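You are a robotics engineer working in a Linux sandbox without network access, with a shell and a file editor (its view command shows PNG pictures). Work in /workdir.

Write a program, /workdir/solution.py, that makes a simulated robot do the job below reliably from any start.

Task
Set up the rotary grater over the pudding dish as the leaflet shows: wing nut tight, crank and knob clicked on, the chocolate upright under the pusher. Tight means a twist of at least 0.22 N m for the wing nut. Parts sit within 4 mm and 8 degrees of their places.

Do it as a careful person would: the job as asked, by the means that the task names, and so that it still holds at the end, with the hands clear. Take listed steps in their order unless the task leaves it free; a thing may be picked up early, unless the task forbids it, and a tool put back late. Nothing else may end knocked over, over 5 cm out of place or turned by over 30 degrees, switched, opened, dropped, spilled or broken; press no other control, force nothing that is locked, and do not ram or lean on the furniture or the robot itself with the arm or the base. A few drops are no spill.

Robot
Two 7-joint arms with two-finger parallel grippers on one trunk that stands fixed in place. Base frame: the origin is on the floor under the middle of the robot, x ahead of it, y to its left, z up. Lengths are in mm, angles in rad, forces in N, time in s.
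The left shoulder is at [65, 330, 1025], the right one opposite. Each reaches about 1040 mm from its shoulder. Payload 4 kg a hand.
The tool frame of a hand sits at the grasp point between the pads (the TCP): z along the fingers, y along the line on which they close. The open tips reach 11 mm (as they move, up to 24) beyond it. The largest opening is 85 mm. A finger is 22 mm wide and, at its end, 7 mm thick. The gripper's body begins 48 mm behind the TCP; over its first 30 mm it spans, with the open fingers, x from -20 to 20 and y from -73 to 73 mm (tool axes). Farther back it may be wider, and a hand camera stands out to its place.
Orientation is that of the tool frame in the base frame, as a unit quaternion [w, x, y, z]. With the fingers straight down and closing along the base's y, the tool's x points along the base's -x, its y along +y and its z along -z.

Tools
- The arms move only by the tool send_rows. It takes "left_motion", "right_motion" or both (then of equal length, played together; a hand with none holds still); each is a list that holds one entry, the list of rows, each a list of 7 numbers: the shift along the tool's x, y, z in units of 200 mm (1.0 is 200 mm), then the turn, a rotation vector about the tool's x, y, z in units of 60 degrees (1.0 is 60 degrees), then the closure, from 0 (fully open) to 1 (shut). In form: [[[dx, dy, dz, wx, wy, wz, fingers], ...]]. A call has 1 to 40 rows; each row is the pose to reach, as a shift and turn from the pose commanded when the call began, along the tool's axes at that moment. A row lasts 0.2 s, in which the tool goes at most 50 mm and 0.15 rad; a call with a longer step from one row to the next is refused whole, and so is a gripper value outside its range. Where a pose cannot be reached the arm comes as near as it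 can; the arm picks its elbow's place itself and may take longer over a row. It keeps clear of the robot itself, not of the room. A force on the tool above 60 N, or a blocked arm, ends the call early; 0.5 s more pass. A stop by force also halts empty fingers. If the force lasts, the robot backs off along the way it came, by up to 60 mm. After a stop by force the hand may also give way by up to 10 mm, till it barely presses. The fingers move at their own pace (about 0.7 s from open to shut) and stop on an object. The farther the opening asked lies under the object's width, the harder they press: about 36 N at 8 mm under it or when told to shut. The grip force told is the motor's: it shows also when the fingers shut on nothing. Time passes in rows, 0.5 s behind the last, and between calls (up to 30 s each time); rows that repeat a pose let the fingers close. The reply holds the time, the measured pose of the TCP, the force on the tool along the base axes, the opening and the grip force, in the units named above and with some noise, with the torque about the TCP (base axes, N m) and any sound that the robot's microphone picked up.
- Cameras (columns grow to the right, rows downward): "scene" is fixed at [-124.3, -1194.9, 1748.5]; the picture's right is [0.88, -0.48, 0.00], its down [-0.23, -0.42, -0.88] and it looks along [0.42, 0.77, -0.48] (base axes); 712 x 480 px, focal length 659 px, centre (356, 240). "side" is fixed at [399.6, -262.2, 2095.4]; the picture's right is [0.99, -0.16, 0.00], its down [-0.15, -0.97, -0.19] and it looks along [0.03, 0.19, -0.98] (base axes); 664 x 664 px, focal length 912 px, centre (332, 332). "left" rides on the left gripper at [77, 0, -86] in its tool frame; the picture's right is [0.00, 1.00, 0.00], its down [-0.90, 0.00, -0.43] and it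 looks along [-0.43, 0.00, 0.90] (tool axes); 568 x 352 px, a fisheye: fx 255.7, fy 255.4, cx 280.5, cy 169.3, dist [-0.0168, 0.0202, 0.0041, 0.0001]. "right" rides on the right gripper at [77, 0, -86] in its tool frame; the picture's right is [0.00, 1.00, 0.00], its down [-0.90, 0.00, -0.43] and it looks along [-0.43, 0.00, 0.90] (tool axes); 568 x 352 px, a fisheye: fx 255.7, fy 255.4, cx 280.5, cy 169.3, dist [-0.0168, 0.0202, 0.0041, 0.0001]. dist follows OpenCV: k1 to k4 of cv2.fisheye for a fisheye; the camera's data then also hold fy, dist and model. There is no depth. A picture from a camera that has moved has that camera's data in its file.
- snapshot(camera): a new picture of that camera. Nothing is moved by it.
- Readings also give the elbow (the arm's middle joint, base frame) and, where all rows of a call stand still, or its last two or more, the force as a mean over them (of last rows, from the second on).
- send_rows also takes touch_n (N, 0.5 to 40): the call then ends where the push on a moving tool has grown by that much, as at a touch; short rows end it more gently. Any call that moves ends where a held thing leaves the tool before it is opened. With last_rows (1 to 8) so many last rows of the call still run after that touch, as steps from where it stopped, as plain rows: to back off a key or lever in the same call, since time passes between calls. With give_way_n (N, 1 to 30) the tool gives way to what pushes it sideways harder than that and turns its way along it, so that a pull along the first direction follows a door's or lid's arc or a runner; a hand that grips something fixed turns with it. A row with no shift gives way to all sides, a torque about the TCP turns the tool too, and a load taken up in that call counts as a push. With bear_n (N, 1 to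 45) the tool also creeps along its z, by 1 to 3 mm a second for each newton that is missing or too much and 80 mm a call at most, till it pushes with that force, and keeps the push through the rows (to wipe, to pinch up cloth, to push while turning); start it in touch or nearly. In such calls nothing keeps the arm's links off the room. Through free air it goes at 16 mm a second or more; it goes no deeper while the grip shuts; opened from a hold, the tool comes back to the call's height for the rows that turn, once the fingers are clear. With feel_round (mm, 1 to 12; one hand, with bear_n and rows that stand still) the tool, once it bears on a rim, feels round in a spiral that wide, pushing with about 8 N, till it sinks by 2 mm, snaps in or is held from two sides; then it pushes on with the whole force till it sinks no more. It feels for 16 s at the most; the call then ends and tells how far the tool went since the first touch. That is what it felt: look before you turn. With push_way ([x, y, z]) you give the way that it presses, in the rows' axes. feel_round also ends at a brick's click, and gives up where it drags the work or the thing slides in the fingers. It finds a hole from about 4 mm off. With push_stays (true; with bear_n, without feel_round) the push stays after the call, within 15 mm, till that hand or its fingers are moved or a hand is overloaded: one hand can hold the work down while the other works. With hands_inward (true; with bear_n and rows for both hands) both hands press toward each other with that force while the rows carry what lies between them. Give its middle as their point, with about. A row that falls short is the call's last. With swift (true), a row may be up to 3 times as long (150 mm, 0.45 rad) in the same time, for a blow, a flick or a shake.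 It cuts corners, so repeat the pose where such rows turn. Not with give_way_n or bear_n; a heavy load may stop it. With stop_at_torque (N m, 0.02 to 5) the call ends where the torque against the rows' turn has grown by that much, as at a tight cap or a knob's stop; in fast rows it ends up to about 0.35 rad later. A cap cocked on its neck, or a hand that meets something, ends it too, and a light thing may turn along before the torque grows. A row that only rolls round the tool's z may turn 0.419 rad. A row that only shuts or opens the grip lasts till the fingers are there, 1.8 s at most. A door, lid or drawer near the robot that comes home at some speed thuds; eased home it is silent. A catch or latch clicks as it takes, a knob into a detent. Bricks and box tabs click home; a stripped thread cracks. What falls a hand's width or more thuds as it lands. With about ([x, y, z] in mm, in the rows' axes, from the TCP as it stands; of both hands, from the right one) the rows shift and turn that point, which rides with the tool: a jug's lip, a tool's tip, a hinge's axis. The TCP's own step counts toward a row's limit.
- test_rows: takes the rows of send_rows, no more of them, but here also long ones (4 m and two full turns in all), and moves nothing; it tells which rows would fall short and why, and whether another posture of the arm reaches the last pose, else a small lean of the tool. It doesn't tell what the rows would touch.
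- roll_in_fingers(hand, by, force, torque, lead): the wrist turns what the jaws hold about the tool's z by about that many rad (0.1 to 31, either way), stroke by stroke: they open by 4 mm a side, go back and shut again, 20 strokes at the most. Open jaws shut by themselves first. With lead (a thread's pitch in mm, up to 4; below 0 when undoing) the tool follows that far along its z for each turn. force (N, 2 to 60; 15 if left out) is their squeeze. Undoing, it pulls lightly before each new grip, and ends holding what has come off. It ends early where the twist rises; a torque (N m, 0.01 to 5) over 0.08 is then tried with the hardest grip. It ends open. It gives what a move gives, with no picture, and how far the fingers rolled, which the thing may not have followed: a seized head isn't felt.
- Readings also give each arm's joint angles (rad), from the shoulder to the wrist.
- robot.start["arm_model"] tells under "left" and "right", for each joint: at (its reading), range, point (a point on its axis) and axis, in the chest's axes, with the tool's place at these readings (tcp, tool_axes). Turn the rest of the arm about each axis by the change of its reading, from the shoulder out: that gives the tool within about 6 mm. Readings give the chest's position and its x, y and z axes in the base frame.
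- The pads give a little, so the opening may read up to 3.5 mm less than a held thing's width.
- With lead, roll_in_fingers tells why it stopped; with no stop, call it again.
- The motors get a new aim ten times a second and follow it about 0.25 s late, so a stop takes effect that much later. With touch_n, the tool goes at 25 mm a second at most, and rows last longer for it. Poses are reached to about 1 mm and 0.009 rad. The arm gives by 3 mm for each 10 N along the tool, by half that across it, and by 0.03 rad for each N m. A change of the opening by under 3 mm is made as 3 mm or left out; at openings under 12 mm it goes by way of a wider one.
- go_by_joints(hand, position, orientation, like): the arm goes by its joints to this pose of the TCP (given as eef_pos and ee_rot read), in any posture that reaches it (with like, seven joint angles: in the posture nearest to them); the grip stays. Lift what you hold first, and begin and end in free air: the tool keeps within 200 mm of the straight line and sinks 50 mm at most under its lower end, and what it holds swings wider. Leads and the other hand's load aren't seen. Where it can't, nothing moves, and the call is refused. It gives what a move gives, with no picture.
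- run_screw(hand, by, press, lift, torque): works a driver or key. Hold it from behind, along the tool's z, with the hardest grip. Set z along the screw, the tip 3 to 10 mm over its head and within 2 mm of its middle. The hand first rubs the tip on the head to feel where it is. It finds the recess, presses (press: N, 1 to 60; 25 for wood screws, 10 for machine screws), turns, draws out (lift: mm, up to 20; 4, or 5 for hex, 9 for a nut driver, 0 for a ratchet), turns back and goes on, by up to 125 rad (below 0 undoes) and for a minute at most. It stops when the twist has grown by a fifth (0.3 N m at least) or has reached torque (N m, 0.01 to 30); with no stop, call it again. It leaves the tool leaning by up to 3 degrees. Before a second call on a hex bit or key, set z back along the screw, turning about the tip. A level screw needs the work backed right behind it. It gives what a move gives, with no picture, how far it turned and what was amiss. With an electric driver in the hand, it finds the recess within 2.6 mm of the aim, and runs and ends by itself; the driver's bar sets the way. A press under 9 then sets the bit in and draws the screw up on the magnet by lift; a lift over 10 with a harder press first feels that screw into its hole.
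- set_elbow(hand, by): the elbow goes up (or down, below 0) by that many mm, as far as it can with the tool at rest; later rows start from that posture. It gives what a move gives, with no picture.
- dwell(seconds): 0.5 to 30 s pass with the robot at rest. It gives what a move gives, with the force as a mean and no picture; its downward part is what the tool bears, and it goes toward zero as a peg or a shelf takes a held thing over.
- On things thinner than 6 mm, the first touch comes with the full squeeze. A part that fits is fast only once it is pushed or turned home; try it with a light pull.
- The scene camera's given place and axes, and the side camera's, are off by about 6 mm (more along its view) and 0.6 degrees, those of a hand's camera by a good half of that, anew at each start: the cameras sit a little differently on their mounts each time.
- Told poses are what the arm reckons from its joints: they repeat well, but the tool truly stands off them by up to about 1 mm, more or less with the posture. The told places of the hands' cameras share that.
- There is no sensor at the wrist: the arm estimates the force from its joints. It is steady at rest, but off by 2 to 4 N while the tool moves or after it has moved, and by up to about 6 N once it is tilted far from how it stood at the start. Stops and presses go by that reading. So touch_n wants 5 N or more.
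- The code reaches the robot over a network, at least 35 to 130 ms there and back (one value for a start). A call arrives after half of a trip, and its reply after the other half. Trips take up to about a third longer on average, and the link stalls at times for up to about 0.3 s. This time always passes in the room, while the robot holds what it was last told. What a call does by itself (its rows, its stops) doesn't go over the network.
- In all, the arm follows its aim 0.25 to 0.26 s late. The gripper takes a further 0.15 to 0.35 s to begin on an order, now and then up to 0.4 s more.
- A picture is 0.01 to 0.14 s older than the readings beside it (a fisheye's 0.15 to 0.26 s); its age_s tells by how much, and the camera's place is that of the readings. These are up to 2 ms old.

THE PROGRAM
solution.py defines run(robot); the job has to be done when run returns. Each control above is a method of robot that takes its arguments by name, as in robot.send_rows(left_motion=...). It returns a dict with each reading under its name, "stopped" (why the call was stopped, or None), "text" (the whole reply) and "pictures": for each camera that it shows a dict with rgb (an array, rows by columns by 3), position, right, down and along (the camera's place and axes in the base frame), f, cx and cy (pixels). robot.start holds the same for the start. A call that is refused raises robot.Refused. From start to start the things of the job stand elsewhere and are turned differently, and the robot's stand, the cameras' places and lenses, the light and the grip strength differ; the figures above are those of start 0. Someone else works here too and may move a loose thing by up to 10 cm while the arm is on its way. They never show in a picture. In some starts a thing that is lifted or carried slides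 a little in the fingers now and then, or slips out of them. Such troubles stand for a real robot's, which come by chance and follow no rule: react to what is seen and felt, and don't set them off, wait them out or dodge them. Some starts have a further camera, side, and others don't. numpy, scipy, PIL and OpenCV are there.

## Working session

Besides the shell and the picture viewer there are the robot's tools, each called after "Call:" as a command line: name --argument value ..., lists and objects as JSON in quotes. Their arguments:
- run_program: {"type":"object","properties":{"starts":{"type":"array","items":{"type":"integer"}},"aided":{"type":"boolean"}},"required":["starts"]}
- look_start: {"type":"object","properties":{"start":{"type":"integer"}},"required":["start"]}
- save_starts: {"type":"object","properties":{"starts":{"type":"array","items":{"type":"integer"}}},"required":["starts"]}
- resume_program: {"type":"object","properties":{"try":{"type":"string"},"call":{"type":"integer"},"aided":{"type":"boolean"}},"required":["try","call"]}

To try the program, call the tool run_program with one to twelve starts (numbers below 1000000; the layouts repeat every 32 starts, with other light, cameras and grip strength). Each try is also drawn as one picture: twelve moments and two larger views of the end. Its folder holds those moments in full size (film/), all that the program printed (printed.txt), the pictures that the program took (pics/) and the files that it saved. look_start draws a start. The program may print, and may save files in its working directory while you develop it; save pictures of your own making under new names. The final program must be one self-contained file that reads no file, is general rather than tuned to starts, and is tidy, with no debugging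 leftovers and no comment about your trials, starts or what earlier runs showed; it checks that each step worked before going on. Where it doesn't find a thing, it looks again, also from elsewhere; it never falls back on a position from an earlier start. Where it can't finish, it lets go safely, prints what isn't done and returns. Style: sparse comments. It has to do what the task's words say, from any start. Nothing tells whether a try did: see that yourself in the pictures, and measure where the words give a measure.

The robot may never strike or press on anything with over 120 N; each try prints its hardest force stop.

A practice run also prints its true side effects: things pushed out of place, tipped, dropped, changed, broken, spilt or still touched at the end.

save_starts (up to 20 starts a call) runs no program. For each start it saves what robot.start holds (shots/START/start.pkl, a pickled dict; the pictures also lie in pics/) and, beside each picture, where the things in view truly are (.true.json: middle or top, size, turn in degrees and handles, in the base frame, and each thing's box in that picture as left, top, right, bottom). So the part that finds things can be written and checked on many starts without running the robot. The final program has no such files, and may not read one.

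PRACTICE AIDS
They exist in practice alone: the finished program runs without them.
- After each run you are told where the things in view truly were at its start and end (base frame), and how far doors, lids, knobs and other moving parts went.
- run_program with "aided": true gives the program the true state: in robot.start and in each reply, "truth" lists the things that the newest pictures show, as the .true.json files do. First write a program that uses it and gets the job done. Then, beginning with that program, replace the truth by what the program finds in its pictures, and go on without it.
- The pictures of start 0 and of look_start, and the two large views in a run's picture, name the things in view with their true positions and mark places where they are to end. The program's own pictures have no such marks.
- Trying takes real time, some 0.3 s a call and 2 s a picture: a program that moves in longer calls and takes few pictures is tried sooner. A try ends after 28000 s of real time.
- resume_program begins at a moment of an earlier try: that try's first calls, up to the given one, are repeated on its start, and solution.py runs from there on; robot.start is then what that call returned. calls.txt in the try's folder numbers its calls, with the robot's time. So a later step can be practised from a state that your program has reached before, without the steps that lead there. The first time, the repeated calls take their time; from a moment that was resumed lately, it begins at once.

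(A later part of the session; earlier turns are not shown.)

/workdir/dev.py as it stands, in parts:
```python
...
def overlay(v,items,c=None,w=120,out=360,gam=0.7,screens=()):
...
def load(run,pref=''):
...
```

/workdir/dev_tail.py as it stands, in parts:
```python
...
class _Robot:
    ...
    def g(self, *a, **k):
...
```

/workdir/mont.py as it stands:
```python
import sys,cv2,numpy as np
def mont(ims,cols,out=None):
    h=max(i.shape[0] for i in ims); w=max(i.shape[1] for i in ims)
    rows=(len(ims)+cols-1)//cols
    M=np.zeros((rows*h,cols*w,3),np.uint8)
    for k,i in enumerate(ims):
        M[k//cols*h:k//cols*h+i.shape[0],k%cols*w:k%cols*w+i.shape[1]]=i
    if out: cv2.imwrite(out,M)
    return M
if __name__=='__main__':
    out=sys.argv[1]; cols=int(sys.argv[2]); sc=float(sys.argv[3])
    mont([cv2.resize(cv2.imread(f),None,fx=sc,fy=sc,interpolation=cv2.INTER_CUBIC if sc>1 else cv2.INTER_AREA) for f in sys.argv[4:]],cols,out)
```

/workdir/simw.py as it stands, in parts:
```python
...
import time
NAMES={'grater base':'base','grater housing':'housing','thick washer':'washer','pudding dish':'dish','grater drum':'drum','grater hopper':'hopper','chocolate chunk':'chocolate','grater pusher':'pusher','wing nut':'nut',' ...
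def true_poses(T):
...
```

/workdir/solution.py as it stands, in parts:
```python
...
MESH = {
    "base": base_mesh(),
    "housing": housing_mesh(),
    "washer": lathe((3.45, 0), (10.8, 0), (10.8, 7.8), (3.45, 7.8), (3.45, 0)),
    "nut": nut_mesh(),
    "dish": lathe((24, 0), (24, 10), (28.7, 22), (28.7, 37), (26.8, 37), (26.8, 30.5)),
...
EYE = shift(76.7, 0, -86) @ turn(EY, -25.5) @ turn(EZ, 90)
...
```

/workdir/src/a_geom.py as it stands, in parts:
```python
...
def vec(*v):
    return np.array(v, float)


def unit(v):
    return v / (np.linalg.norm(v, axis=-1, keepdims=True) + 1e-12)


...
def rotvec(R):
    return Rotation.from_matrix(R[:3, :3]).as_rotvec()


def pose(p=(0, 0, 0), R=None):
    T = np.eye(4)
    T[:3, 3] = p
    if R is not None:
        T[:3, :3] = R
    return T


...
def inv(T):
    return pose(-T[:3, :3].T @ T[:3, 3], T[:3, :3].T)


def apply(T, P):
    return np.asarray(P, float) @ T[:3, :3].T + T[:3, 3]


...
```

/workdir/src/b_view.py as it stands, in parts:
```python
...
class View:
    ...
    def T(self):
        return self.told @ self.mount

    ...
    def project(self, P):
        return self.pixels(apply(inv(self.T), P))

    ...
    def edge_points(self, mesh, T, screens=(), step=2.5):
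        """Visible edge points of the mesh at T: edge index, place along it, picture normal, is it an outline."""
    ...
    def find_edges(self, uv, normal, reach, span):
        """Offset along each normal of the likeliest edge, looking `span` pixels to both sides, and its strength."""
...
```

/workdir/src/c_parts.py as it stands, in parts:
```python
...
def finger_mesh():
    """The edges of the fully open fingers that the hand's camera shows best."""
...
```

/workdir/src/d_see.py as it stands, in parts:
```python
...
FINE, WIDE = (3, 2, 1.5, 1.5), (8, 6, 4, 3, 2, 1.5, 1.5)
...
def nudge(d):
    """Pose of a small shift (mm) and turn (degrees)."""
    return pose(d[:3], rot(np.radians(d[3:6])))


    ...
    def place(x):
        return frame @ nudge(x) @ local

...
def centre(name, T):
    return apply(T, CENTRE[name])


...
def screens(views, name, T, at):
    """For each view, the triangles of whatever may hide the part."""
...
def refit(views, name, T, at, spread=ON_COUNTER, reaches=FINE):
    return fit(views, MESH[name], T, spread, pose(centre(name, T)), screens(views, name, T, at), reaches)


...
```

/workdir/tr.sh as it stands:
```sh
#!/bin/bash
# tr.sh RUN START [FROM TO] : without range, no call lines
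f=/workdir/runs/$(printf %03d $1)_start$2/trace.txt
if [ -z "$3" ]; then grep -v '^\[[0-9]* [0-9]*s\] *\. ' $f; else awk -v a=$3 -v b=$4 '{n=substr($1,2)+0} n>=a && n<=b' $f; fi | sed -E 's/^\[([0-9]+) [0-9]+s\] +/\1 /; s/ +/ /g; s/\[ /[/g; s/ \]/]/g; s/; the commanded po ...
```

```bash
cd /workdir; cat > v/k.py <<'E'
from dev import *
top=[];bot=[]
for key in sys.argv[1:]:
    run,_,tag=key.partition('@'); S=load(run)
    s,v=next((s,v) for s,v in S if s['tag'].endswith('@'+tag))
    at=s['state']['at']; T=at['crank']; c=v.project(apply(T,(40,0,20)))
    top.append(overlay(v,[],c=c,w=170,out=380)); bot.append(overlay(v,[(MESH[n],at[n]) for n in ('crank','knob','housing')],c=c,w=170,out=380,screens=[v.screen]))
    tr={t['name']:t for t in s['truth']}
    print(key,'crank est hub',at['crank'][:3,3],'x',at['crank'][:3,0],'pin tip',apply(T,(52,0,30)),'true',tr['grater crank'],'drum',tr.get('grater drum',{}).get('centre'),'hous',tr['grater housing']['centre'])
mont(top+bot,len(top),'v/a.png')
E
./tr.sh 31 2 | grep -E "knob|crank" | cut -c1-160 | head -40; ./py v/k.py 31:26@342 31:26@373 31:3@366 31:20@328 31:5@345 2>&1 | tail -8
```

```text
42 found crank [559.1 -173.7 909.9] [0. -0. 1.] err [1.3 -0.4 0.7] tilt 0 yaw 49.0
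42 found knob [439.8 -97.8 911.3] [1. 0.1 0.1] err [0.5 -1. -0.6] tilt 86 yaw -74.0
262 next_move crank
262 next_move -> <crank right c23 w25 lean 10/81 cam 0.9 n8 to [562.4 -47.2 1007.8]> True
262 seat <crank right c23 w25 lean 10/81 cam 0.9 n8 to [562.4 -47.2 1007.8]>
262 take <crank right c23 w25 lean 10/81 cam 0.9 n8 to [562.4 -47.2 1007.8]>
273 locate crank M(0.81,96) moved [0.5 -0.3 0.] 0.7deg err [1.8 -0.7 0.7] tilt 0 yaw 49.0
285 back_drum <crank right c23 w25 lean 10/81 cam 0.9 n8 to [562.4 -47.2 1007.8]>
292 aim <crank right c23 w25 lean 10/81 cam 0.9 n8 to [562.4 -47.2 1007.8]>
294 locate_in_hand crank M(0.20,67) 0.67 moved [0.7 -1.6 1.3] 1.1deg err [1. -2.4 0.9] tilt 90 yaw 2.0
311 confirm crank M(0.75,81) M(0.75,81) moved [0.6 -0.5 -0.4] 1.6deg err [-0.7 -0.7 0.7] tilt 90 yaw -3.0
311 next_move knob
311 next_move -> <knob right c15 w25 lean 18/20 cam 0.3 n10 to [564.4 -54.2 956.4]> True
311 seat <knob right c15 w25 lean 18/20 cam 0.3 n10 to [564.4 -54.2 956.4]>
311 take <knob right c15 w25 lean 18/20 cam 0.3 n10 to [564.4 -54.2 956.4]>
324 locate knob M(0.50,65) moved [0.4 1.6 -0.1] 0.4deg err [0.9 0.6 -0.7] tilt 86 yaw -74.0
338 back_drum <knob right c15 w25 lean 18/20 cam 0.3 n10 to [564.4 -54.2 956.4]>
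345 aim <knob right c15 w25 lean 18/20 cam 0.3 n10 to [564.4 -54.2 956.4]>
347 locate_in_hand knob M(0.75,87) 0.75 moved [0.2 0.7 -0.1] 0.7deg err [1. 0.2 -0.2] tilt 90 yaw 175.0
352 !! insert Trouble("the knob doesn't go in")
353 next_move knob
353 next_move -> <knob right c3 w25 lean 21/21 cam 0.4 n5 to [560.8 -55.4 956.5]> True
353 seat <knob right c3 w25 lean 21/21 cam 0.4 n5 to [560.8 -55.4 956.5]>
361 back_drum <knob right c3 w25 lean 21/21 cam 0.4 n5 to [560.8 -55.4 956.5]>
368 aim <knob right c3 w25 lean 21/21 cam 0.4 n5 to [560.8 -55.4 956.5]>
370 locate_in_hand knob M(0.81,88) 0.81 moved [0.2 -0. 0.4] 0.2deg err [1.1 0.1 0.4] tilt 91 yaw -156.0
375 !! insert Trouble("the knob doesn't go in")
376 next_move knob
376 next_move -> <knob right c2 w24 lean 20/20 cam 0.3 n5 to [565.2 -57.6 956.9]> True
376 seat <knob right c2 w24 lean 20/20 cam 0.3 n5 to [565.2 -57.6 956.9]>
384 back_drum <knob right c2 w24 lean 20/20 cam 0.3 n5 to [565.2 -57.6 956.9]>
391 aim <knob right c2 w24 lean 20/20 cam 0.3 n5 to [565.2 -57.6 956.9]>
393 locate_in_hand knob M(0.38,87) 0.73 moved [0.8 -0. 1.9] 2.2deg err [1.3 0.5 1.4] tilt 92 yaw -171.0
409 !! click_on Trouble("the knob doesn't click on")
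410 next_move knob
410 next_move -> <knob right c2 w24 lean 21/21 cam 0.3 n5 to [572.2 -55.7 957.3]> True
410 seat <knob right c2 w24 lean 21/21 cam 0.3 n5 to [572.2 -55.7 957.3]>
418 back_drum <knob right c2 w24 lean 21/21 cam 0.3 n5 to [572.2 -55.7 957.3]>
425 aim <knob right c2 w24 lean 21/21 cam 0.3 n5 to [572.2 -55.7 957.3]>
427 locate_in_hand knob M(0.32,95) 0.71 moved [0.5 -0.5 2.3] 2.4deg err [1.1 1.6 3.3] tilt 96 yaw -161.0
31:26@373 crank est hub [ 494.62    1.28 1007.52] x [-0.07 -0.   -1.  ] pin tip [490.91 -28.86 955.73] true {'name': 'grater crank', 'centre': [499.0, -11.0, 984.0], 'size': [72.0, 25.0, 30.0], 'yaw': 1.0, 'tilt': 90, 'foot_top_z': [946.0, 1022.0]} drum [495.0, 36.0, 1007.0] hous [473.0, 36.0, 983.0]
31:3@366 crank est hub [ 519.21    5.7  1008.08] x [ 0. -0. -1.] pin tip [516.5  -24.18 956.08] true {'name': 'grater crank', 'centre': [519.0, -10.0, 983.0], 'size': [72.0, 25.0, 30.0], 'yaw': 10.0, 'tilt': 91, 'foot_top_z': [946.0, 1020.0]} drum [522.0, 36.0, 1007.0] hous [500.0, 38.0, 983.0]
31:20@328 crank est hub [ 566.78   42.7  1009.31] x [ 0.  0. -1.] pin tip [567.94  12.79 957.27] true {'name': 'grater crank', 'centre': [569.0, 27.0, 983.0], 'size': [72.0, 25.0, 30.0], 'yaw': 2.0, 'tilt': 90, 'foot_top_z': [947.0, 1020.0]} drum [566.0, 74.0, 1007.0] hous [544.0, 73.0, 983.0]
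Traceback (most recent call last):
  File "/workdir/v/k.py", line 5, in <module>
    s,v=next((s,v) for s,v in S if s['tag'].endswith('@'+tag))
        ~~~~^^^^^^^^^^^^^^^^^^^^^^^^^^^^^^^^^^^^^^^^^^^^^^^^^^
StopIteration
```

```bash
cd /workdir; ./py v/k.py 31:26@342 31:26@373 31:3@366 31:20@328 31:2@347 2>&1 | cut -c1-260; W=170 ./tr.sh 31 2 346 352
```

```text
31:26@342 crank est hub [ 494.1     3.35 1007.52] x [ 0.  0. -1.] pin tip [493.87 -26.62 955.51] true {'name': 'grater crank', 'centre': [496.0, -12.0, 983.0], 'size': [72.0, 25.0, 30.0], 'yaw': 2.0, 'tilt': 90, 'foot_top_z': [946.0, 1021.0]} drum [494.0, 35.0
31:26@373 crank est hub [ 494.62    1.28 1007.52] x [-0.07 -0.   -1.  ] pin tip [490.91 -28.86 955.73] true {'name': 'grater crank', 'centre': [499.0, -11.0, 984.0], 'size': [72.0, 25.0, 30.0], 'yaw': 1.0, 'tilt': 90, 'foot_top_z': [946.0, 1022.0]} drum [495.0
31:3@366 crank est hub [ 519.21    5.7  1008.08] x [ 0. -0. -1.] pin tip [516.5  -24.18 956.08] true {'name': 'grater crank', 'centre': [519.0, -10.0, 983.0], 'size': [72.0, 25.0, 30.0], 'yaw': 10.0, 'tilt': 91, 'foot_top_z': [946.0, 1020.0]} drum [522.0, 36.0
31:20@328 crank est hub [ 566.78   42.7  1009.31] x [ 0.  0. -1.] pin tip [567.94  12.79 957.27] true {'name': 'grater crank', 'centre': [569.0, 27.0, 983.0], 'size': [72.0, 25.0, 30.0], 'yaw': 2.0, 'tilt': 90, 'foot_top_z': [947.0, 1020.0]} drum [566.0, 74.0,
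31:2@347 crank est hub [ 564.37  -46.71 1008.44] x [ 0. -0. -1.] pin tip [564.27 -76.71 956.44] true {'name': 'grater crank', 'centre': [565.0, -62.0, 984.0], 'size': [72.0, 25.0, 30.0], 'yaw': -1.0, 'tilt': 90, 'foot_top_z': [947.0, 1020.0]} drum [564.0, -14.
347 locate_in_hand knob M(0.75,87) 0.75 moved [0.2 0.7 -0.1] 0.7deg err [1. 0.2 -0.2] tilt 90 yaw 175.0
347 locate_assembly base M(0.60,446) moved [0.6 0.6 -0.] 0.1deg err [1.4 -0.4 1.1] tilt 0 yaw -90.0
347 insert right 
348 . send r [561. -123.9 973.6] F [-0.9 -2.5 -0.8] Mz -0.04 op 24.8 {'touch_n': 10} 
349 . send r [562.4 -111.7 973.4] F [-1.9 -4.5 0.6] Mz -0.08 op 24.8 {'touch_n': 7} stopped in row 13 : TOUCH
350 . send r [561.4 -113.9 973.2] F [-1.1 -1.1 -0.6] Mz -0.07 op 24.8 
351 . send r [562.7 -110.8 973.4] F [-3.5 -7.9 -0.7] Mz -0.17 op 24.8 {'feel_round': 4} the right tool went since the first touch: [0.9, 0.7, 0.4]
352 . send r [562.6 -123. 975.2] F [-0.8 -0.8 0.7] Mz -0.26 op 24.8 
352 !! insert Trouble("the knob doesn't go in")
352 recover
```

View /workdir/v/a.png

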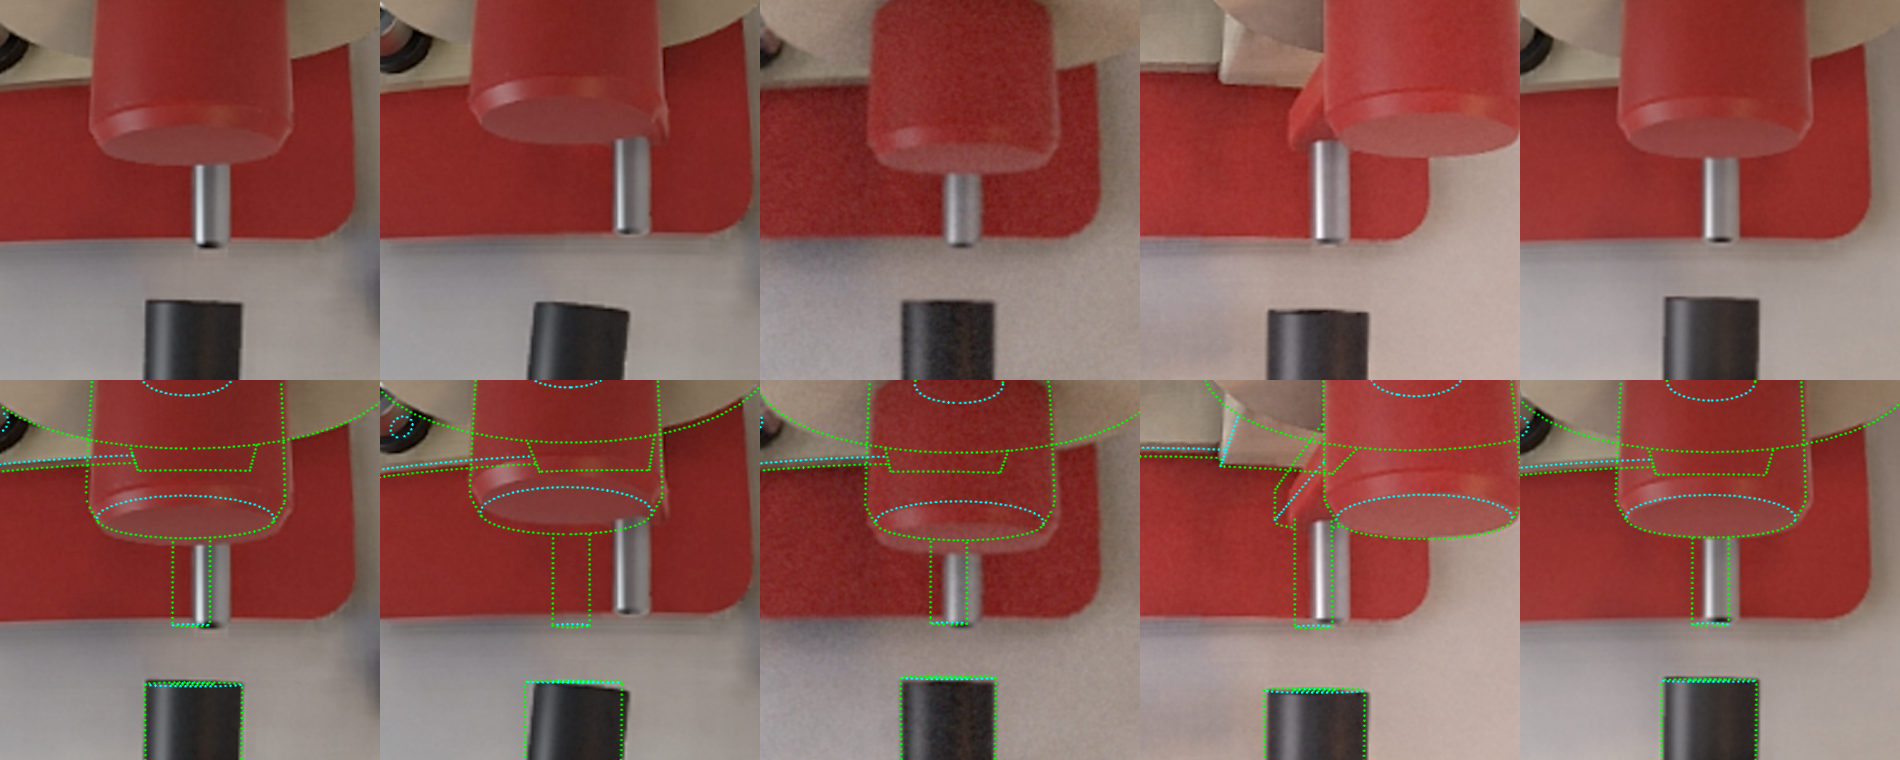

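```bash
cd /workdir; for s in 8 9; do ./tr.sh 31 $s | grep -E "locate|!!|seat <" | cut -c1-150 | head -16; echo; done; ./tr.sh 31 11 | grep -vE "found|step|next_move|insert|let_go" | cut -c1-170 | head -50
```

```text
35 seat <housing left c14 w37 lean 20/20 cam 0.3 n8 to [569.9 -99.4 918.1]>
46 locate housing M(0.63,228) moved [2.6 0.3 -0.1] 0.1deg err [2.1 0.7 0.3] tilt 0 yaw 46.0
60 locate_in_hand housing M(0.37,193) 0.63 moved [0.5 -1.5 0.1] 1.1deg err [0.7 -2.8 -0.1] tilt 1 yaw -89.0
60 locate_assembly base M(0.89,95) moved [1.8 -3.4 -0.1] 0.1deg err [0.9 -3.5 0.4] tilt 0 yaw -89.0
67 seat <washer left c18 w22 lean 50/50 cam 0.8 n4 to [513.4 -104.1 924.6]>
75 locate washer M(0.87,42) moved [3. -1.8 -0.] 2.8deg err [2.8 -1.5 -0.1] tilt 0 yaw -169.0
85 locate_in_hand washer M(0.65,45) 0.65 moved [-0.6 -0.2 -0.2] 0.3deg err [1.4 -0.7 -0.4] tilt 0 yaw -161.0
85 locate_assembly base M(0.66,433) moved [0.8 2.1 0.6] 0.2deg err [1.8 -1.4 1.] tilt 0 yaw -89.0
92 seat <nut right c10 w16 lean 20/20 cam 0.3 n5 to [514.3 -102.2 939.2]>
102 locate nut M(0.75,61) moved [-0.1 0.4 -0.] 2.6deg err [-0.8 -0.1 0.3] tilt 0 yaw -76.0
113 locate_in_hand nut M(0.76,68) 0.76 moved [-0.5 0.3 0.2] 0.4deg err [-0.9 -0.2 -0.4] tilt 0 yaw -12.0
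113 !! locate_assembly Trouble("the base isn't where it was")
114 !! find_missing Trouble('the left arm finds no place to look from')
115 !! find_missing Trouble('the left arm finds no place to look from')
116 !! find_missing Trouble('the left arm finds no place to look from')
117 !! find_missing Trouble('the left arm finds no place to look from')

42 seat <housing right c6 w37 lean 30/30 cam 0.5 n6 to [536.5 -76.5 917.1]>
49 locate housing M(0.72,233) moved [-0.1 -0.3 0.] 0.0deg err [-0.5 -0.1 -0.2] tilt 0 yaw -90.0
61 locate_in_hand housing M(0.77,179) 0.77 moved [-0.4 0.5 0.9] 0.3deg err [-0.4 0.2 1.2] tilt 0 yaw -88.0
61 locate_assembly base M(0.93,102) moved [-0.7 0.6 0.1] 0.1deg err [-1.3 0.2 -0.5] tilt 0 yaw -88.0
68 seat <washer left c19 w22 lean 30/30 cam 0.5 n5 to [477.7 -78.2 923.7]>
77 locate washer M(0.89,41) moved [0.6 -0.3 -0.] 2.0deg err [-0. -0.7 -0.1] tilt 0 yaw 27.0
88 locate_in_hand washer M(0.14,48) 0.79 moved [-0.7 -0.8 -4.] 11.9deg err [-1.3 -0.3 -4.1] tilt 0 yaw 20.0
88 !! locate_assembly Trouble("the base isn't where it was")
102 seat <washer left c6 w22 lean 30/42 cam 0.7 n5 to [478.6 -78.7 924.7]>
112 locate_in_hand washer M(0.86,44) 0.86 moved [-0.3 -0.3 0.] 0.3deg err [-0.4 -0.7 -4.2] tilt 12 yaw 21.0
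112 !! locate_assembly Trouble("the base isn't where it was")
124 seat <washer left c6 w22 lean 42/42 cam 0.7 n5 to [478.7 -79. 924.2]>
135 locate_in_hand washer M(0.86,46) 0.86 moved [-0. -0. 0.] 0.1deg err [-0.1 -0.6 -4.5] tilt 12 yaw 21.0
135 !! locate_assembly Trouble("the base isn't where it was")
148 seat <washer left c6 w22 lean 42/42 cam 0.7 n5 to [478.7 -78.9 924.2]>
159 locate_in_hand washer M(0.85,45) 0.85 moved [0.1 -0. 0.1] 0.1deg err [-0.9 -0.2 -4.6] tilt 12 yaw 21.0

0 get_bearings
37 recognise True
37 missing set()
37 seat <housing right c8 w37 lean 10/10 cam 0.2 n5 to [503.2 -9. 918.2]>
37 take <housing right c8 w37 lean 10/10 cam 0.2 n5 to [503.2 -9. 918.2]>
43 locate housing M(0.78,271) moved [0.5 0.5 0.1] 0.2deg err [-0.2 0.7 1.1] tilt 0 yaw -164.0
52 aim <housing right c8 w37 lean 10/10 cam 0.2 n5 to [503.2 -9. 918.2]>
54 locate_in_hand housing M(0.68,243) 0.68 moved [-0.7 0. -0.1] 0.5deg err [0.5 -0.2 1.] tilt 0 yaw -89.0
54 locate_assembly base M(0.93,142) moved [0.1 -0.2 -0.] 0.0deg err [-0.2 0.2 0.6] tilt 0 yaw -89.0
56 recover
72 recognise False
72 missing set()
72 seat <housing right c3 w37 lean 10/10 cam 0.2 n3 to [503.3 -9.2 918.2]>
72 take <housing right c3 w37 lean 10/10 cam 0.2 n3 to [503.3 -9.2 918.2]>
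80 locate housing M(0.80,272) moved [0.1 -0.1 0.1] 0.4deg err [0.1 -0.1 1.1] tilt 0 yaw -89.0
87 aim <housing right c3 w37 lean 10/10 cam 0.2 n3 to [503.3 -9.2 918.2]>
89 locate_in_hand housing M(0.19,284) 0.35 moved [0. 0. 0.] 0.0deg err [-0.8 1.2 15.6] tilt 0 yaw -89.0
89 locate_assembly base M(0.95,138) moved [-0. 0. -0.1] 0.0deg err [-0.2 0.3 0.5] tilt 0 yaw -89.0
94 recover
94 seat <housing right c2 w35 lean 10/10 cam 0.2 n3 to [503.3 -9.1 918.1]>
97 aim <housing right c2 w35 lean 10/10 cam 0.2 n3 to [503.3 -9.1 918.1]>
99 locate_in_hand housing M(0.16,290) 0.66 moved [-1.1 0.4 -11.9] 1.5deg err [0.3 0.8 2.] tilt 1 yaw -89.0
99 locate_assembly base M(0.96,134) moved [0.1 0.2 0.] 0.0deg err [-0.1 0.5 0.5] tilt 0 yaw -89.0
105 confirm housing M(0.75,303) M(0.75,303) moved [-0.3 -0.6 0.8] 0.5deg err [0.6 0.3 0.1] tilt 0 yaw -89.0
105 seat <washer right c29 w22 lean 20/20 cam -0.3 n8 to [445.2 -9.9 924.7]>
105 take <washer right c29 w22 lean 20/20 cam -0.3 n8 to [445.2 -9.9 924.7]>
112 locate washer M(0.83,51) moved [0.4 -0.7 0.] 0.0deg err [0.4 0.4 -0.1] tilt 0 yaw -155.0
124 aim <washer right c29 w22 lean 20/20 cam -0.3 n8 to [445.2 -9.9 924.7]>
126 locate_in_hand washer M(0.73,45) 0.73 moved [0.3 0.2 0.4] 0.4deg err [-0. 0.7 -0.2] tilt 0 yaw 175.0
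126 locate_assembly base M(0.91,341) moved [0.6 -0.2 0.1] 0.2deg err [0.5 0.2 0.6] tilt 0 yaw -89.0
133 confirm washer M(0.83,45) M(0.83,45) moved [-0. -0.2 0.2] 0.3deg err [0.9 0.7 -0.3] tilt 0 yaw 175.0
133 seat <nut left c17 w34 lean 20/20 cam 0.3 n5 to [445.9 -10.3 938.8]>
133 take <nut left c17 w34 lean 20/20 cam 0.3 n5 to [445.9 -10.3 938.8]>
143 locate nut M(0.69,63) moved [-0. 0.3 -0.] 3.4deg err [-1. 0.4 0.3] tilt 0 yaw 86.0
152 aim <nut left c17 w34 lean 20/20 cam 0.3 n5 to [445.9 -10.3 938.8]>
154 locate_in_hand nut M(0.75,77) 0.75 moved [0.1 0. -0.1] 0.1deg err [-0.5 0.4 -0.7] tilt 0 yaw 91.0
154 locate_assembly base M(0.88,598) moved [-1.9 -0.4 -0.5] 0.1deg err [-1.4 -0.2 0.1] tilt 0 yaw -89.0
161 confirm nut M(0.66,59) M(0.66,59) moved [0.4 0.6 0.1] 1.1deg err [-1.1 -0.6 -0.3] tilt 0 yaw 91.0
161 tighten
161 nut_postures
161 nut_postures -> left 
165 locate_assembly base M(0.83,527) moved [0.1 0.1 -0.2] 0.1deg err [-1.4 -0.1 -0.] tilt 0 yaw -89.0
199 Traceback (most recent call last):
 File "solution.py", line 2015, in run
 try: _run0(_Robot(robot))
 ~~~~~^^^^^^^^^^^^^^^
 File "solution.py", line 1908, in run
 job.do()
 ~~~~~~^^
 File "solution.py", line 1894, in do
```

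```bash
cd /workdir; W=200 ./tr.sh 31 11 44 56 | grep -v go_b; W=200 ./tr.sh 31 11 81 94 | grep -v go_b;  W=150 ./tr.sh 31 11 194 199 | head -9; W=150 ./tr.sh 31 9 78 87; cat > v/k.py <<'E'
from dev import *
top=[];bot=[]
for key in sys.argv[1:]:
    run,_,tag=key.partition('@'); S=load(run)
    s,v=next((s,v) for s,v in S if s['tag'].endswith('@'+tag))
    at=s['state']['at']; L=s['state']['loose']; H=[a[2] for a in s['state']['arms'].values()]
    top.append(overlay(v,[(MESH[n],at[n]) for n in at if n not in L or n in H],c=vec(284,176),w=352,out=470,screens=[v.screen]))
mont(top,min(4,len(top)),'v/a.png')
E
./py v/k.py 31:8@85 31:8@113 31:9@88 31:11@89
```

```text
44 . send r [398.3 170.5 1073.3] F [-0.3 -0.3 1.7] Mz 0.13 op 49.3 {'touch_n': 12} 
45 . send r [399. 171.8 1038.5] F [1.5 -0.2 3.2] Mz 0.18 op 49.3 {'touch_n': 10} 
46 . send r [399. 171.7 1038.5] F [1.7 1.3 2.6] Mz 0.04 op 34.7 
47 . send r [399.1 171.2 1063.4] F [-0.7 0.2 -4.] Mz 0.0 op 34.7 
52 aim <housing right c8 w37 lean 10/10 cam 0.2 n5 to [503.2 -9. 918.2]>
54 locate_in_hand housing M(0.68,243) 0.68 moved [-0.7 0. -0.1] 0.5deg err [0.5 -0.2 1.] tilt 0 yaw -89.0
54 locate_assembly base M(0.93,142) moved [0.1 -0.2 -0.] 0.0deg err [-0.2 0.2 0.6] tilt 0 yaw -89.0
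54 insert right 
55 . send r [502.8 -10. 1099.5] F [0.7 0.8 -2.] Mz 0.11 op 34.7 {'touch_n': 10} 
56 . send r [503.6 -10.7 1083.1] F [1.4 0.1 3.1] Mz 0.18 op 24.5 {'touch_n': 7} stopped in row 12 : the held thing left the tool
56 !! insert Trouble('the housing has slipped out of the fingers')
56 recover
81 . send r [502.8 -10.9 1091.1] F [-0.6 0. 1.7] Mz 0.24 op 49.3 {'touch_n': 12} 
82 . send r [502.9 -11.3 1056.9] F [0. -0.5 2.1] Mz 0.09 op 49.3 {'touch_n': 10} 
83 . send r [503.2 -11. 1056.3] F [2.5 -0.4 1.] Mz -0.09 op 34.7 
84 . send r [502.5 -11.1 1081.3] F [-0.4 1.5 -1.4] Mz 0.03 op 34.7 
87 aim <housing right c3 w37 lean 10/10 cam 0.2 n3 to [503.3 -9.2 918.2]>
89 locate_in_hand housing M(0.19,284) 0.35 moved [0. 0. 0.] 0.0deg err [-0.8 1.2 15.6] tilt 0 yaw -89.0
89 locate_assembly base M(0.95,138) moved [-0. 0. -0.1] 0.0deg err [-0.2 0.3 0.5] tilt 0 yaw -89.0
89 insert right 
90 . send r [502.9 -10.4 1098.7] F [-0.3 0.2 -1.6] Mz 0.03 op 34.7 {'touch_n': 10} 
91 . send r [503.7 -11.4 1069.9] F [-1.2 -0.4 -1.4] Mz 0.06 op 34.7 {'touch_n': 7} stopped in row 23 : TOUCH
92 . send r [503.6 -11.2 1071.9] F [0.2 -0.3 -2.4] Mz 0.21 op 34.7 
93 . send r [505.5 -11.3 1069.2] F [-1. 1. 7.2] Mz -0.05 op 34.7 {'feel_round': 4} the right tool went since the first touch: [1.3, -0.1, -0.7]
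94 . send r [507.2 -13.3 1099.1] F [-2.2 0.2 -1.1] Mz -0.01 op 34.7 
94 !! insert Trouble("the housing doesn't go in")
94 recover
94 step
94 next_move housing
94 next_move -> <housing right c2 w35 lean 10/10 cam 0.2 n3 to [503.3 -9.1 918.1]> True
94 seat <housing right c2 w35 lean 10/10 cam 0.2 n3 to [503.3 -9.1 918.1]>
194 . send l [433.6 -4.8 958.7] F [0.8 0.4 0.7] Mz 0.05 sw -54 491 op 45.9 
195 . send l [436.6 -23.1 959.1] F [-4.2 4.2 1.4] Mz 0.1 sw 58 621 op 46.8 
196 . send l [434.2 -21.8 959.1] F [-11.3 2.8 1.3] Mz 0.19 sw 58 621 op 33.2 
197 . send l [436.6 -4.1 958.3] F [-12.5 -5.8 4.] Mz -0.19 sw -60 621 op 14.9 {'stop_at_torque': 0.7} 
198 . send l [436.6 -4.1 958.3] F [1.7 0.7 0.8] Mz -0.13 sw -60 621 op 45.9 
199 . send l [442.4 0.8 959.7] F [1. -1.3 0.3] Mz 0.02 sw -17 751 op 45.9 left hand out of reach, approached as far as the arm can: row 6 (row 6: the 
199 REFUSED send_rows row 1 steps farther than a row can; nothing moved
199 !! tighten Refused('row 1 steps farther than a row can; nothing moved')
199 Traceback (most recent call last):
78 . send l [427.4 74.2 962.8] F [2.3 1. 2.3] Mz -0.1 op 33.1 {'touch_n': 12} 
79 . send l [428.3 73.8 928.2] F [0.2 0.7 3.1] Mz -0.17 op 33.1 {'touch_n': 10} 
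80 . send l [428.3 73.3 928.3] F [0.8 1.1 3.2] Mz -0.24 op 22.1 
81 . send l [428.4 73.3 952.9] F [1.7 0.7 -0.6] Mz -0.4 op 22.1 
82 . go_b l [427.5 74.1 968.] F [1.2 0.9 0.6] Mz -0.33 op 22.1 
83 . go_b l [443.2 22.8 972.1] F [0.3 1.1 2.] Mz -0.29 op 22.1 
84 . go_b l [458.2 -27.6 996.3] F [0.9 0.4 0.9] Mz -0.02 op 22.1 
85 . go_b l [473.4 -78.4 1000.8] F [0.6 2.6 1.3] Mz -0.38 op 22.1 
86 . go_b l [473.9 -78.3 981.6] F [1.5 -0.1 2.8] Mz 0.01 op 22.1 
86 aim <washer left c19 w22 lean 30/30 cam 0.5 n5 to [477.7 -78.2 923.7]>
```

View /workdir/v/a.png

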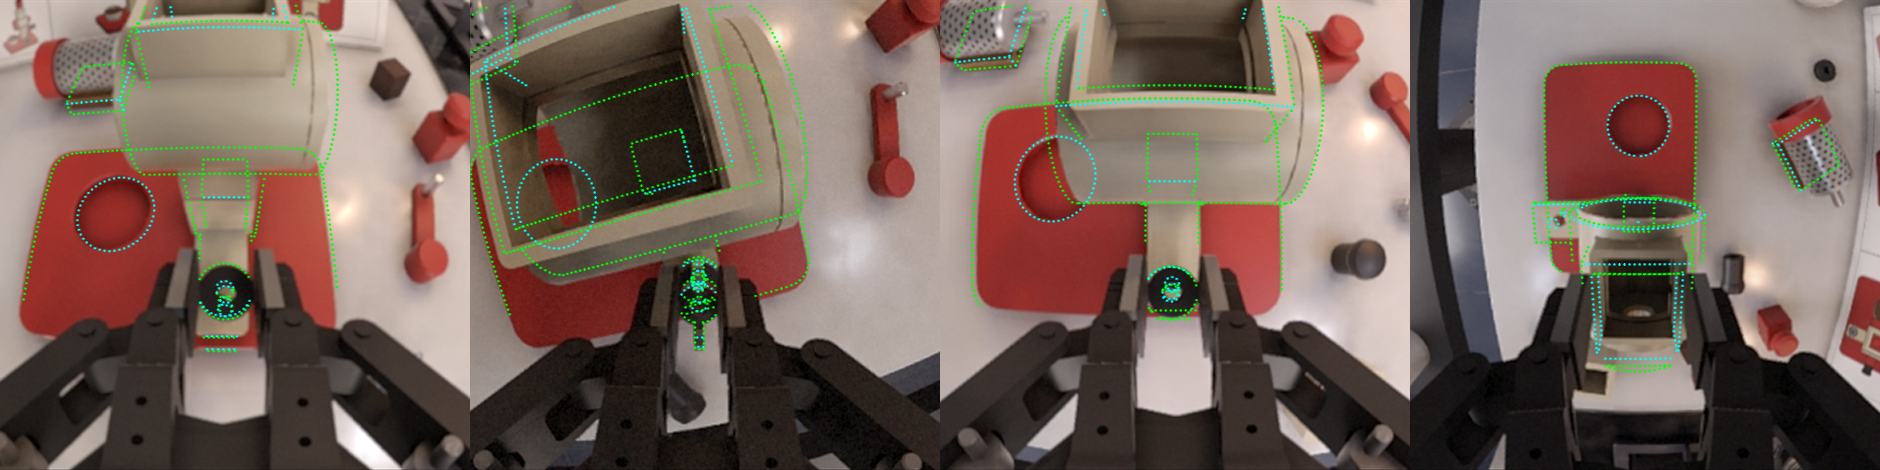

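```bash
cd /workdir; cat > v/cal.py <<'E'
from dev import *
from simw import true_poses
def six(M): return np.r_[M[:3,3],np.degrees(rotvec(M))]
def bundle(views,at,names,fingers=True):
    # views: dict cam->list ; unknown: mounts (6 each) + poses (6 each)
    cams=list(views); x=np.zeros(6*(len(cams)+len(names))); sp=np.r_[np.tile([3,3,4,.5,.5,.5],len(cams)),np.tile([5,5,.4,.01,.01,5],len(names))]
    for i,c in enumerate(cams): x[6*i:6*i+6]=six(views[c][0].mount)
    fm=finger_mesh()
    for reach in (3,2,1.5,1.5):
        H=np.diag(2/sp**2); g=2*x/sp**2; sh={}
        for i,c in enumerate(cams):
            for v in views[c]:
                for j,n in list(enumerate(names))+[(None,'f')]*fingers:
                    k=list(range(6*i,6*i+6))+([] if j is None else list(range(6*(len(cams)+j),6*(len(cams)+j)+6)))
                    if j is None: mesh=fm; place=lambda y:v.told@inv(EYE); sc=()
                    else: mesh=MESH[n]; F=pose(centre(n,at[n])); place=lambda y:F@nudge(y[6:])@inv(F)@at[n]; sc=screens([v],n,at[n],at)[0]
                    y=x[k]; v.mount=nudge(y[:6]); idx,s,nm,ol=v.edge_points(mesh,place(y),sc)
                    if len(idx)<10: continue
                    P=mesh.edges[idx,0]*(1-s)+mesh.edges[idx,1]*s; uv=v.project(apply(place(y),P)); d,st=v.find_edges(uv,nm,reach,np.full(len(uv),2.)); q=uv+d[:,None]*nm
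                    def res(y):
                        v.mount=nudge(y[:6]); return ((v.project(apply(place(y),P))-q)*nm).sum(1)
                    r=res(y); J=np.stack([(res(y+0.01*e)-r)/0.01 for e in np.eye(len(y))],1); w=st**2/(st**2+25)/(1+(r/(0.45*reach))**2)**2*np.where(ol,1,.5)
                    H[np.ix_(k,k)]+=J.T@(J*w[:,None]); g[k]+=J.T@(w*r); sh.setdefault(c[0]+(n=='f')*'f',[]).extend((abs(r)<1)&(st>2.5))
        x=x-1.3*np.linalg.solve(H,g)
    return {c:x[6*i:6*i+6] for i,c in enumerate(cams)},{k:round(float(np.mean(v)),2) for k,v in sh.items()}
def off(d,dist):  # error of a point seen at the fingers' direction
    p=apply(inv(EYE),(0,0,18)); p=unit(p)*dist; return EYE[:3,:3]@(apply(nudge(d),p)-p)
for st in sys.argv[1:]:
    S=load('31:'+st); sv=[(s,v) for s,v in S if s['tag'].startswith('get_b')]; s1=next(s for s,v in S if not s['tag'].startswith('get_b'))['state']
    views={c:[v for s,v in sv if s['cam']==c] for c in('left','right')}
    old={c:six(s1['arms'][c][0]) for c in views}
    for c in views:
        for v in views[c]: v.mount=s1['arms'][c][0]
    at=s1['at']; new,sh=bundle(views,at,['base','housing','dish','hopper','crank','pusher','washer','chocolate'])
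    for c in views: print(st,c[0],'old',old[c],'new',new[c],'d@125',off(new[c],125)-off(old[c],125),'d@180',off(new[c],180)-off(old[c],180))
    print('   ',sh)
E
OMP_NUM_THREADS=1 ./py v/cal.py 8 9 3 20 11 5 2 26
```

```text
8 l old [ 1.76  5.13 -1.11  0.05 -0.04 -0.01] new [ 2.64  3.86 -0.69 -0.64 -0.42  0.09] d@125 [-0.25  0.02  0.01] d@180 [-0.79 -0.36 -0.39]
8 r old [ 0.77 -1.2  -2.32 -0.09  0.05 -0.1 ] new [ 0.55 -1.12 -2.35 -0.04  0.14 -0.13] d@125 [ 0.03 -0.   -0.  ] d@180 [0.06 0.09 0.02]
    {'l': 0.5, 'lf': 0.98, 'r': 0.86, 'rf': 0.94}
9 l old [-1.16  2.38 -8.69  0.14  0.1   0.08] new [-1.7   2.89 -9.62  0.42  0.27 -0.01] d@125 [ 0.44 -0.13 -0.7 ] d@180 [ 0.66  0.05 -0.54]
9 r old [-2.6  -1.27 -1.   -0.16  0.21  0.01] new [-2.52 -1.32 -0.91 -0.19  0.17  0.03] d@125 [-0.05  0.    0.06] d@180 [-0.08 -0.03  0.04]
    {'l': 0.66, 'lf': 1.0, 'r': 0.81, 'rf': 0.97}
3 l old [ 0.71 -3.45  7.93 -0.07  0.13  0.16] new [ 0.64 -3.58  7.7  -0.21  0.15  0.14] d@125 [-0.03 -0.   -0.33] d@180 [-0.14  0.03 -0.41]
3 r old [-2.99  0.81 -0.93  0.02  0.28 -0.04] new [-3.19  0.68 -0.8  -0.05  0.37 -0.04] d@125 [-0.07  0.01  0.08] d@180 [-0.12  0.1   0.04]
    {'l': 0.85, 'lf': 0.97, 'r': 0.81, 'rf': 0.96}
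20 l old [ 0.41  0.6   1.6  -0.03 -0.17 -0.3 ] new [ 0.3   0.9   1.23  0.18 -0.12 -0.32] d@125 [ 0.26 -0.01 -0.2 ] d@180 [ 0.42  0.03 -0.08]
20 r old [-1.2   0.13  5.51  0.14  0.28 -0.03] new [-1.47  0.08  5.68  0.11  0.44  0.03] d@125 [-0.07  0.04  0.14] d@180 [-0.09  0.18  0.12]
    {'l': 0.79, 'lf': 0.98, 'r': 0.85, 'rf': 0.97}
11 l old [-0.89  2.86  6.41 -0.07  0.04 -0.1 ] new [-0.95  3.51  6.15  0.37  0.06 -0.09] d@125 [ 0.3  -0.01  0.05] d@180 [0.64 0.02 0.3 ]
11 r old [ 0.16 -2.24  6.16  0.02  0.35  0.07] new [ 0.07 -2.09  6.17  0.11  0.4   0.1 ] d@125 [0.02 0.01 0.05] d@180 [0.09 0.06 0.1 ]
    {'l': 0.86, 'lf': 0.97, 'r': 0.84, 'rf': 0.98}
5 l old [ 0.8  -1.39 -0.65  0.14  0.02 -0.04] new [ 0.73 -0.29 -1.09  0.82  0.05 -0.06] d@125 [ 0.4  -0.01  0.01] d@180 [0.93 0.02 0.39]
5 r old [-0.82  1.34  2.16  0.05 -0.04 -0.12] new [-0.97  1.12  2.3  -0.08  0.01 -0.18] d@125 [-0.08 -0.02  0.05] d@180 [-0.18  0.04 -0.02]
    {'l': 0.89, 'lf': 0.99, 'r': 0.86, 'rf': 0.95}
2 l old [ 1.58  4.2   5.36 -0.13 -0.11 -0.33] new [ 1.62  3.95  5.25 -0.25 -0.1  -0.26] d@125 [ 0.07  0.02 -0.14] d@180 [-0.02  0.02 -0.21]
2 r old [ 0.74  2.73 -0.58 -0.15 -0.12  0.1 ] new [ 1.1   2.69 -0.48 -0.18 -0.28  0.15] d@125 [-0.05  0.    0.07] d@180 [-0.07 -0.16  0.05]
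    {'l': 0.87, 'lf': 0.97, 'r': 0.85, 'rf': 0.97}
26 l old [-0.45 -1.61  2.68 -0.12 -0.01  0.3 ] new [ 0.03 -1.87  2.5  -0.23 -0.22  0.37] d@125 [ 0.11 -0.   -0.19] d@180 [ 0.02 -0.21 -0.26]
26 r old [ 2.05  0.7   2.04 -0.04  0.1  -0.02] new [ 1.79  0.61  2.14 -0.09  0.21 -0.06] d@125 [-0.06 -0.01  0.06] d@180 [-0.1   0.1   0.03]
    {'l': 0.84, 'lf': 0.98, 'r': 0.86, 'rf': 0.97}
```

```bash
cd /workdir; cat > v/cal2.py <<'E'
from dev import *
from simw import true_poses
for st in sys.argv[1:]:
    S=load('31:'+st); s1=next(s for s,v in S if not s['tag'].startswith('get_b'))['state']; at=s1['at']
    for s,v in S[:15]:
        if s['cam']!='left': continue
        v.mount=s1['arms']['left'][0]; out=[]
        for n in ('base','dish','hopper','crank','pusher','chocolate','nut'):
            m=refit([v],n,at[n],at,vec(15,15,.1,.01,.01,5),WIDE)
            if m.share>.6 and m.length>30: out.append(f"{n} {(centre(n,m.pose)-centre(n,at[n]))[:2].round(1)} d{np.linalg.norm(centre(n,at[n])-v.T[:3,3]):.0f}")
        print(st,s['tag'],s['left'][:3,3].round(),'x',s['left'][:3,0].round(1),'|',' '.join(out))
E
OMP_NUM_THREADS=1 ./py v/cal2.py 8 9 5
```

```text
8 get_bearings_@8 [ 463.   66. 1075.] x [0.7 0.4 0.5] | base [ 3.9 -0.8] d320 dish [4.  0.2] d309 hopper [ 5.2 -1.7] d383 crank [ 3.3 -1.6] d422 pusher [ 4.4 -3.7] d456
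8 get_bearings_@11 [ 506.  -60. 1075.] x [ 0.9 -0.   0.5] | base [ 4. -2.] d278 hopper [ 5.1 -1.5] d318 crank [ 4.4 -2.5] d328 pusher [ 4.8 -3.8] d349 chocolate [ 5.4 -3.2] d368
8 take_housing@46 [ 475.  121. 1093.] x [0.7 0.7 0.3] | base [2.6 0.9] d365 dish [2.9 1. ] d303 hopper [3.4 0.4] d418
8 aim_housing@60 [ 570.  -96. 1104.] x [ 0.  -0.9  0.3] | hopper [ 1.8 -3.1] d319 crank [ 2.2 -3.8] d318 pusher [ 1.8 -3.4] d321 chocolate [ 2.4 -4.1] d340 nut [ 1.5 -3.2] d324
8 aim_housing@67 [ 571.  -93. 1106.] x [ 0.  -0.9  0.3] | base [ 2.  -3.6] d309 hopper [ 1.5 -3.1] d319 crank [ 2.2 -3.7] d319 pusher [ 1.7 -3.3] d322 chocolate [ 2.1 -4.1] d341 nut [ 1.5 -3.2] d325
8 take_washer@75 [ 426. -140.  980.] x [ 0.6 -0.1  0.8] | base [ 3.6 -1.5] d244 dish [4.6 3. ] d395 crank [ 4.7 -2.2] d257 pusher [ 8.1 -3.9] d312
8 aim_washer@85 [ 502. -105.  980.] x [0.6 0.  0.8] | dish [2.9 2. ] d334 crank [ 3.3 -1.8] d235 pusher [ 5.2 -3.5] d278 chocolate [ 6.9 -3.1] d310
8 aim_washer@92 [ 472. -103.  992.] x [0.6 0.  0.8] | base [ 3.2 -1.3] d221 dish [3.7 2.3] d352 crank [ 4.1 -2. ] d257 pusher [ 6.5 -3.8] d304 chocolate [ 8. -3.] d340
9 get_bearings_@10 [ 413.   68. 1075.] x [0.7 0.4 0.5] | base [-2.6  0.9] d321 dish [-2.8 -0.8] d350 crank [-2.3  4.9] d463 pusher [-3.   3.1] d416
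9 get_bearings_@13 [ 456.  -58. 1075.] x [0.9 0.  0.5] | dish [-1.5 -2.3] d384 crank [-2.   2.4] d361 pusher [-1.7  1. ] d326 chocolate [-3.5  0.5] d339 nut [-0.4  3. ] d344
9 take_washer@77 [428.  74. 982.] x [0.9 0.1 0.5] | hopper [-0.2  5.8] d315
9 aim_washer@88 [474. -78. 981.] x [0.9 0.  0.5] | dish [-2.3 -4.6] d329 crank [-1.1  4.4] d275 nut [-0.7  4. ] d256
5 get_bearings_@10 [ 417.  214. 1075.] x [0.7 0.4 0.5] | base [-2.6 -0.8] d291 dish [-4.  -1.6] d357 hopper [-3.1 -0.3] d392 crank [-2.8 -0.3] d488 chocolate [-3.3 -0.5] d404
5 get_bearings_@13 [ 461.   88. 1075.] x [0.9 0.  0.5] | base [-2.2 -0.5] d281 dish [-3.4 -1.6] d383 hopper [-3.   0.2] d305 crank [-3.6  1.1] d383 chocolate [-3.3  0.1] d331
```

```bash
cd /workdir; for s in 11 19 23; do grep -h "out of reach" runs/031_start$s/trace.txt | cut -c1-420; done; grep -h "out of reach\|blocked" runs/031_start{2,3,5,20,26,12,13,8,9}/trace.txt | cut -c1-380;  W=120 ./tr.sh 31 23 100 400 | grep -E " sw " | tail -8;  W=120 ./tr.sh 31 19 100 400 | grep -E " sw " | tail -5; ./tr.sh 31 20 | grep "found hopper"; ./tr.sh 31 23 | grep -E "nut" | cut -c1-150
```

```text
[199 467s]      . send l [442.4   0.8 959.7] F [ 1.  -1.3  0.3] Mz 0.02 sw -17 751 op 45.9  left hand out of reach, approached as far as the arm can: row 6 (row 6: the arm would meet the robot's body; short by 1.0 mm and 0.105 rad)
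[239 556s]       . go_b l [554.1  77.4 994.7] F [1.4 1.1 0.3] Mz 0.02 op 64.8  the left forearm leant on something, up to 43 N | stopped (left hand): the arm was blocked (forearm on something outside); the commanded pose is now the measured one
[239 556s]    !! take Trouble('stopped (left hand): the arm was blocked (forearm on something outside); the commanded pose is now the measured one')
200 . send r [470.9 -40.7 958.5] F [1. 2.9 1.3] Mz -0.44 sw 52 928 op 46.5 
201 . send r [470.9 -39.8 958.2] F [1.5 4.5 0.4] Mz -0.63 sw 51 928 op 15.6 
202 . send r [472.7 -19.8 958.8] F [5.4 -1.6 3.9] Mz -0.06 sw -58 928 op 15.2 {'stop_at_torque': 0.7} 
203 . send r [472.6 -19.8 958.7] F [0.9 0. 2.1] Mz -0.09 sw -58 928 op 46.0 
204 . send r [471.6 -40.6 957.2] F [-0.5 2.7 1.2] Mz -0.62 sw 58 1027 op 46.0 
205 . send r [471.8 -40.9 958.3] F [0.2 1.7 1.2] Mz -0.19 sw 59 1027 op 34.0 
206 . send r [472.6 -19.1 959.1] F [2.1 -2.4 5.6] Mz -0.14 sw -58 1027 op 34.0 {'stop_at_torque': 0.7} 
207 . send r [473. -18.4 958.] F [1. 0. 2.5] Mz -0.33 sw -58 1027 op 46.5 
154 . send r [448.9 -0.5 959.1] F [-1.3 -3.8 -0.3] Mz 0.09 sw -58 732 op 46.1 
155 . send r [449.2 -21.2 959.1] F [2.3 -0.1 0.9] Mz 0.38 sw 58 862 op 46.1 
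156 . send r [449.8 -22.7 959.7] F [3. 1. 0.4] Mz 0.46 sw 59 862 op 34.1 
157 . send r [449.8 -2. 959.1] F [2.2 -3.5 -2.1] Mz 0.48 sw -58 862 op 34.1 {'stop_at_torque': 0.7} 
158 . send r [449.9 -1.9 959.1] F [-1.9 -4. -2.2] Mz 0.42 sw -58 862 op 45.6 
35 found hopper [482.3 -52.7 919.9] [0. 0. 1.] err [0.3 0.3 0.2] tilt 0 yaw -129.0
368 found hopper [541.8 -111.5 919.8] [0. -0. 1.] err [-0.2 1.5 0.1] tilt 0 yaw -134.0
39 found nut [643.4 -90.8 907.2] [0. 0. 1.] err [0.4 -0.8 0.2] tilt 0 yaw 75.0
103 next_move nut
103 next_move -> <nut right c11 w16 lean 20/20 cam 0.3 n8 to [477.7 -26.5 938.3]> True
103 seat <nut right c11 w16 lean 20/20 cam 0.3 n8 to [477.7 -26.5 938.3]>
103 take <nut right c11 w16 lean 20/20 cam 0.3 n8 to [477.7 -26.5 938.3]>
112 locate nut M(0.73,60) moved [0.5 -0.8 0.] 2.2deg err [0.9 -1.6 0.2] tilt 0 yaw 75.0
124 aim <nut right c11 w16 lean 20/20 cam 0.3 n8 to [477.7 -26.5 938.3]>
126 locate_in_hand nut M(0.34,73) 0.76 moved [-0. 0.7 1.] 3.5deg err [0. -0.7 0.9] tilt 0 yaw 13.0
131 !! insert Trouble("the nut doesn't go in")
131 next_move nut
131 next_move -> <nut right c9 w16 lean 17/17 cam 0.3 n5 to [479.4 -28.5 937.5]> True
131 seat <nut right c9 w16 lean 17/17 cam 0.3 n5 to [479.4 -28.5 937.5]>
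136 aim <nut right c9 w16 lean 17/17 cam 0.3 n5 to [479.4 -28.5 937.5]>
138 locate_in_hand nut M(0.80,76) 0.80 moved [-0.2 0.1 0.1] 0.2deg err [0.5 -0.9 0.9] tilt 0 yaw 0.0
147 confirm nut M(0.74,63) M(0.74,63) moved [-0.1 -1.2 0.] 1.0deg err [0.4 0.8 -0.8] tilt 0 yaw 0.0
147 nut_postures
147 nut_postures -> right 
```

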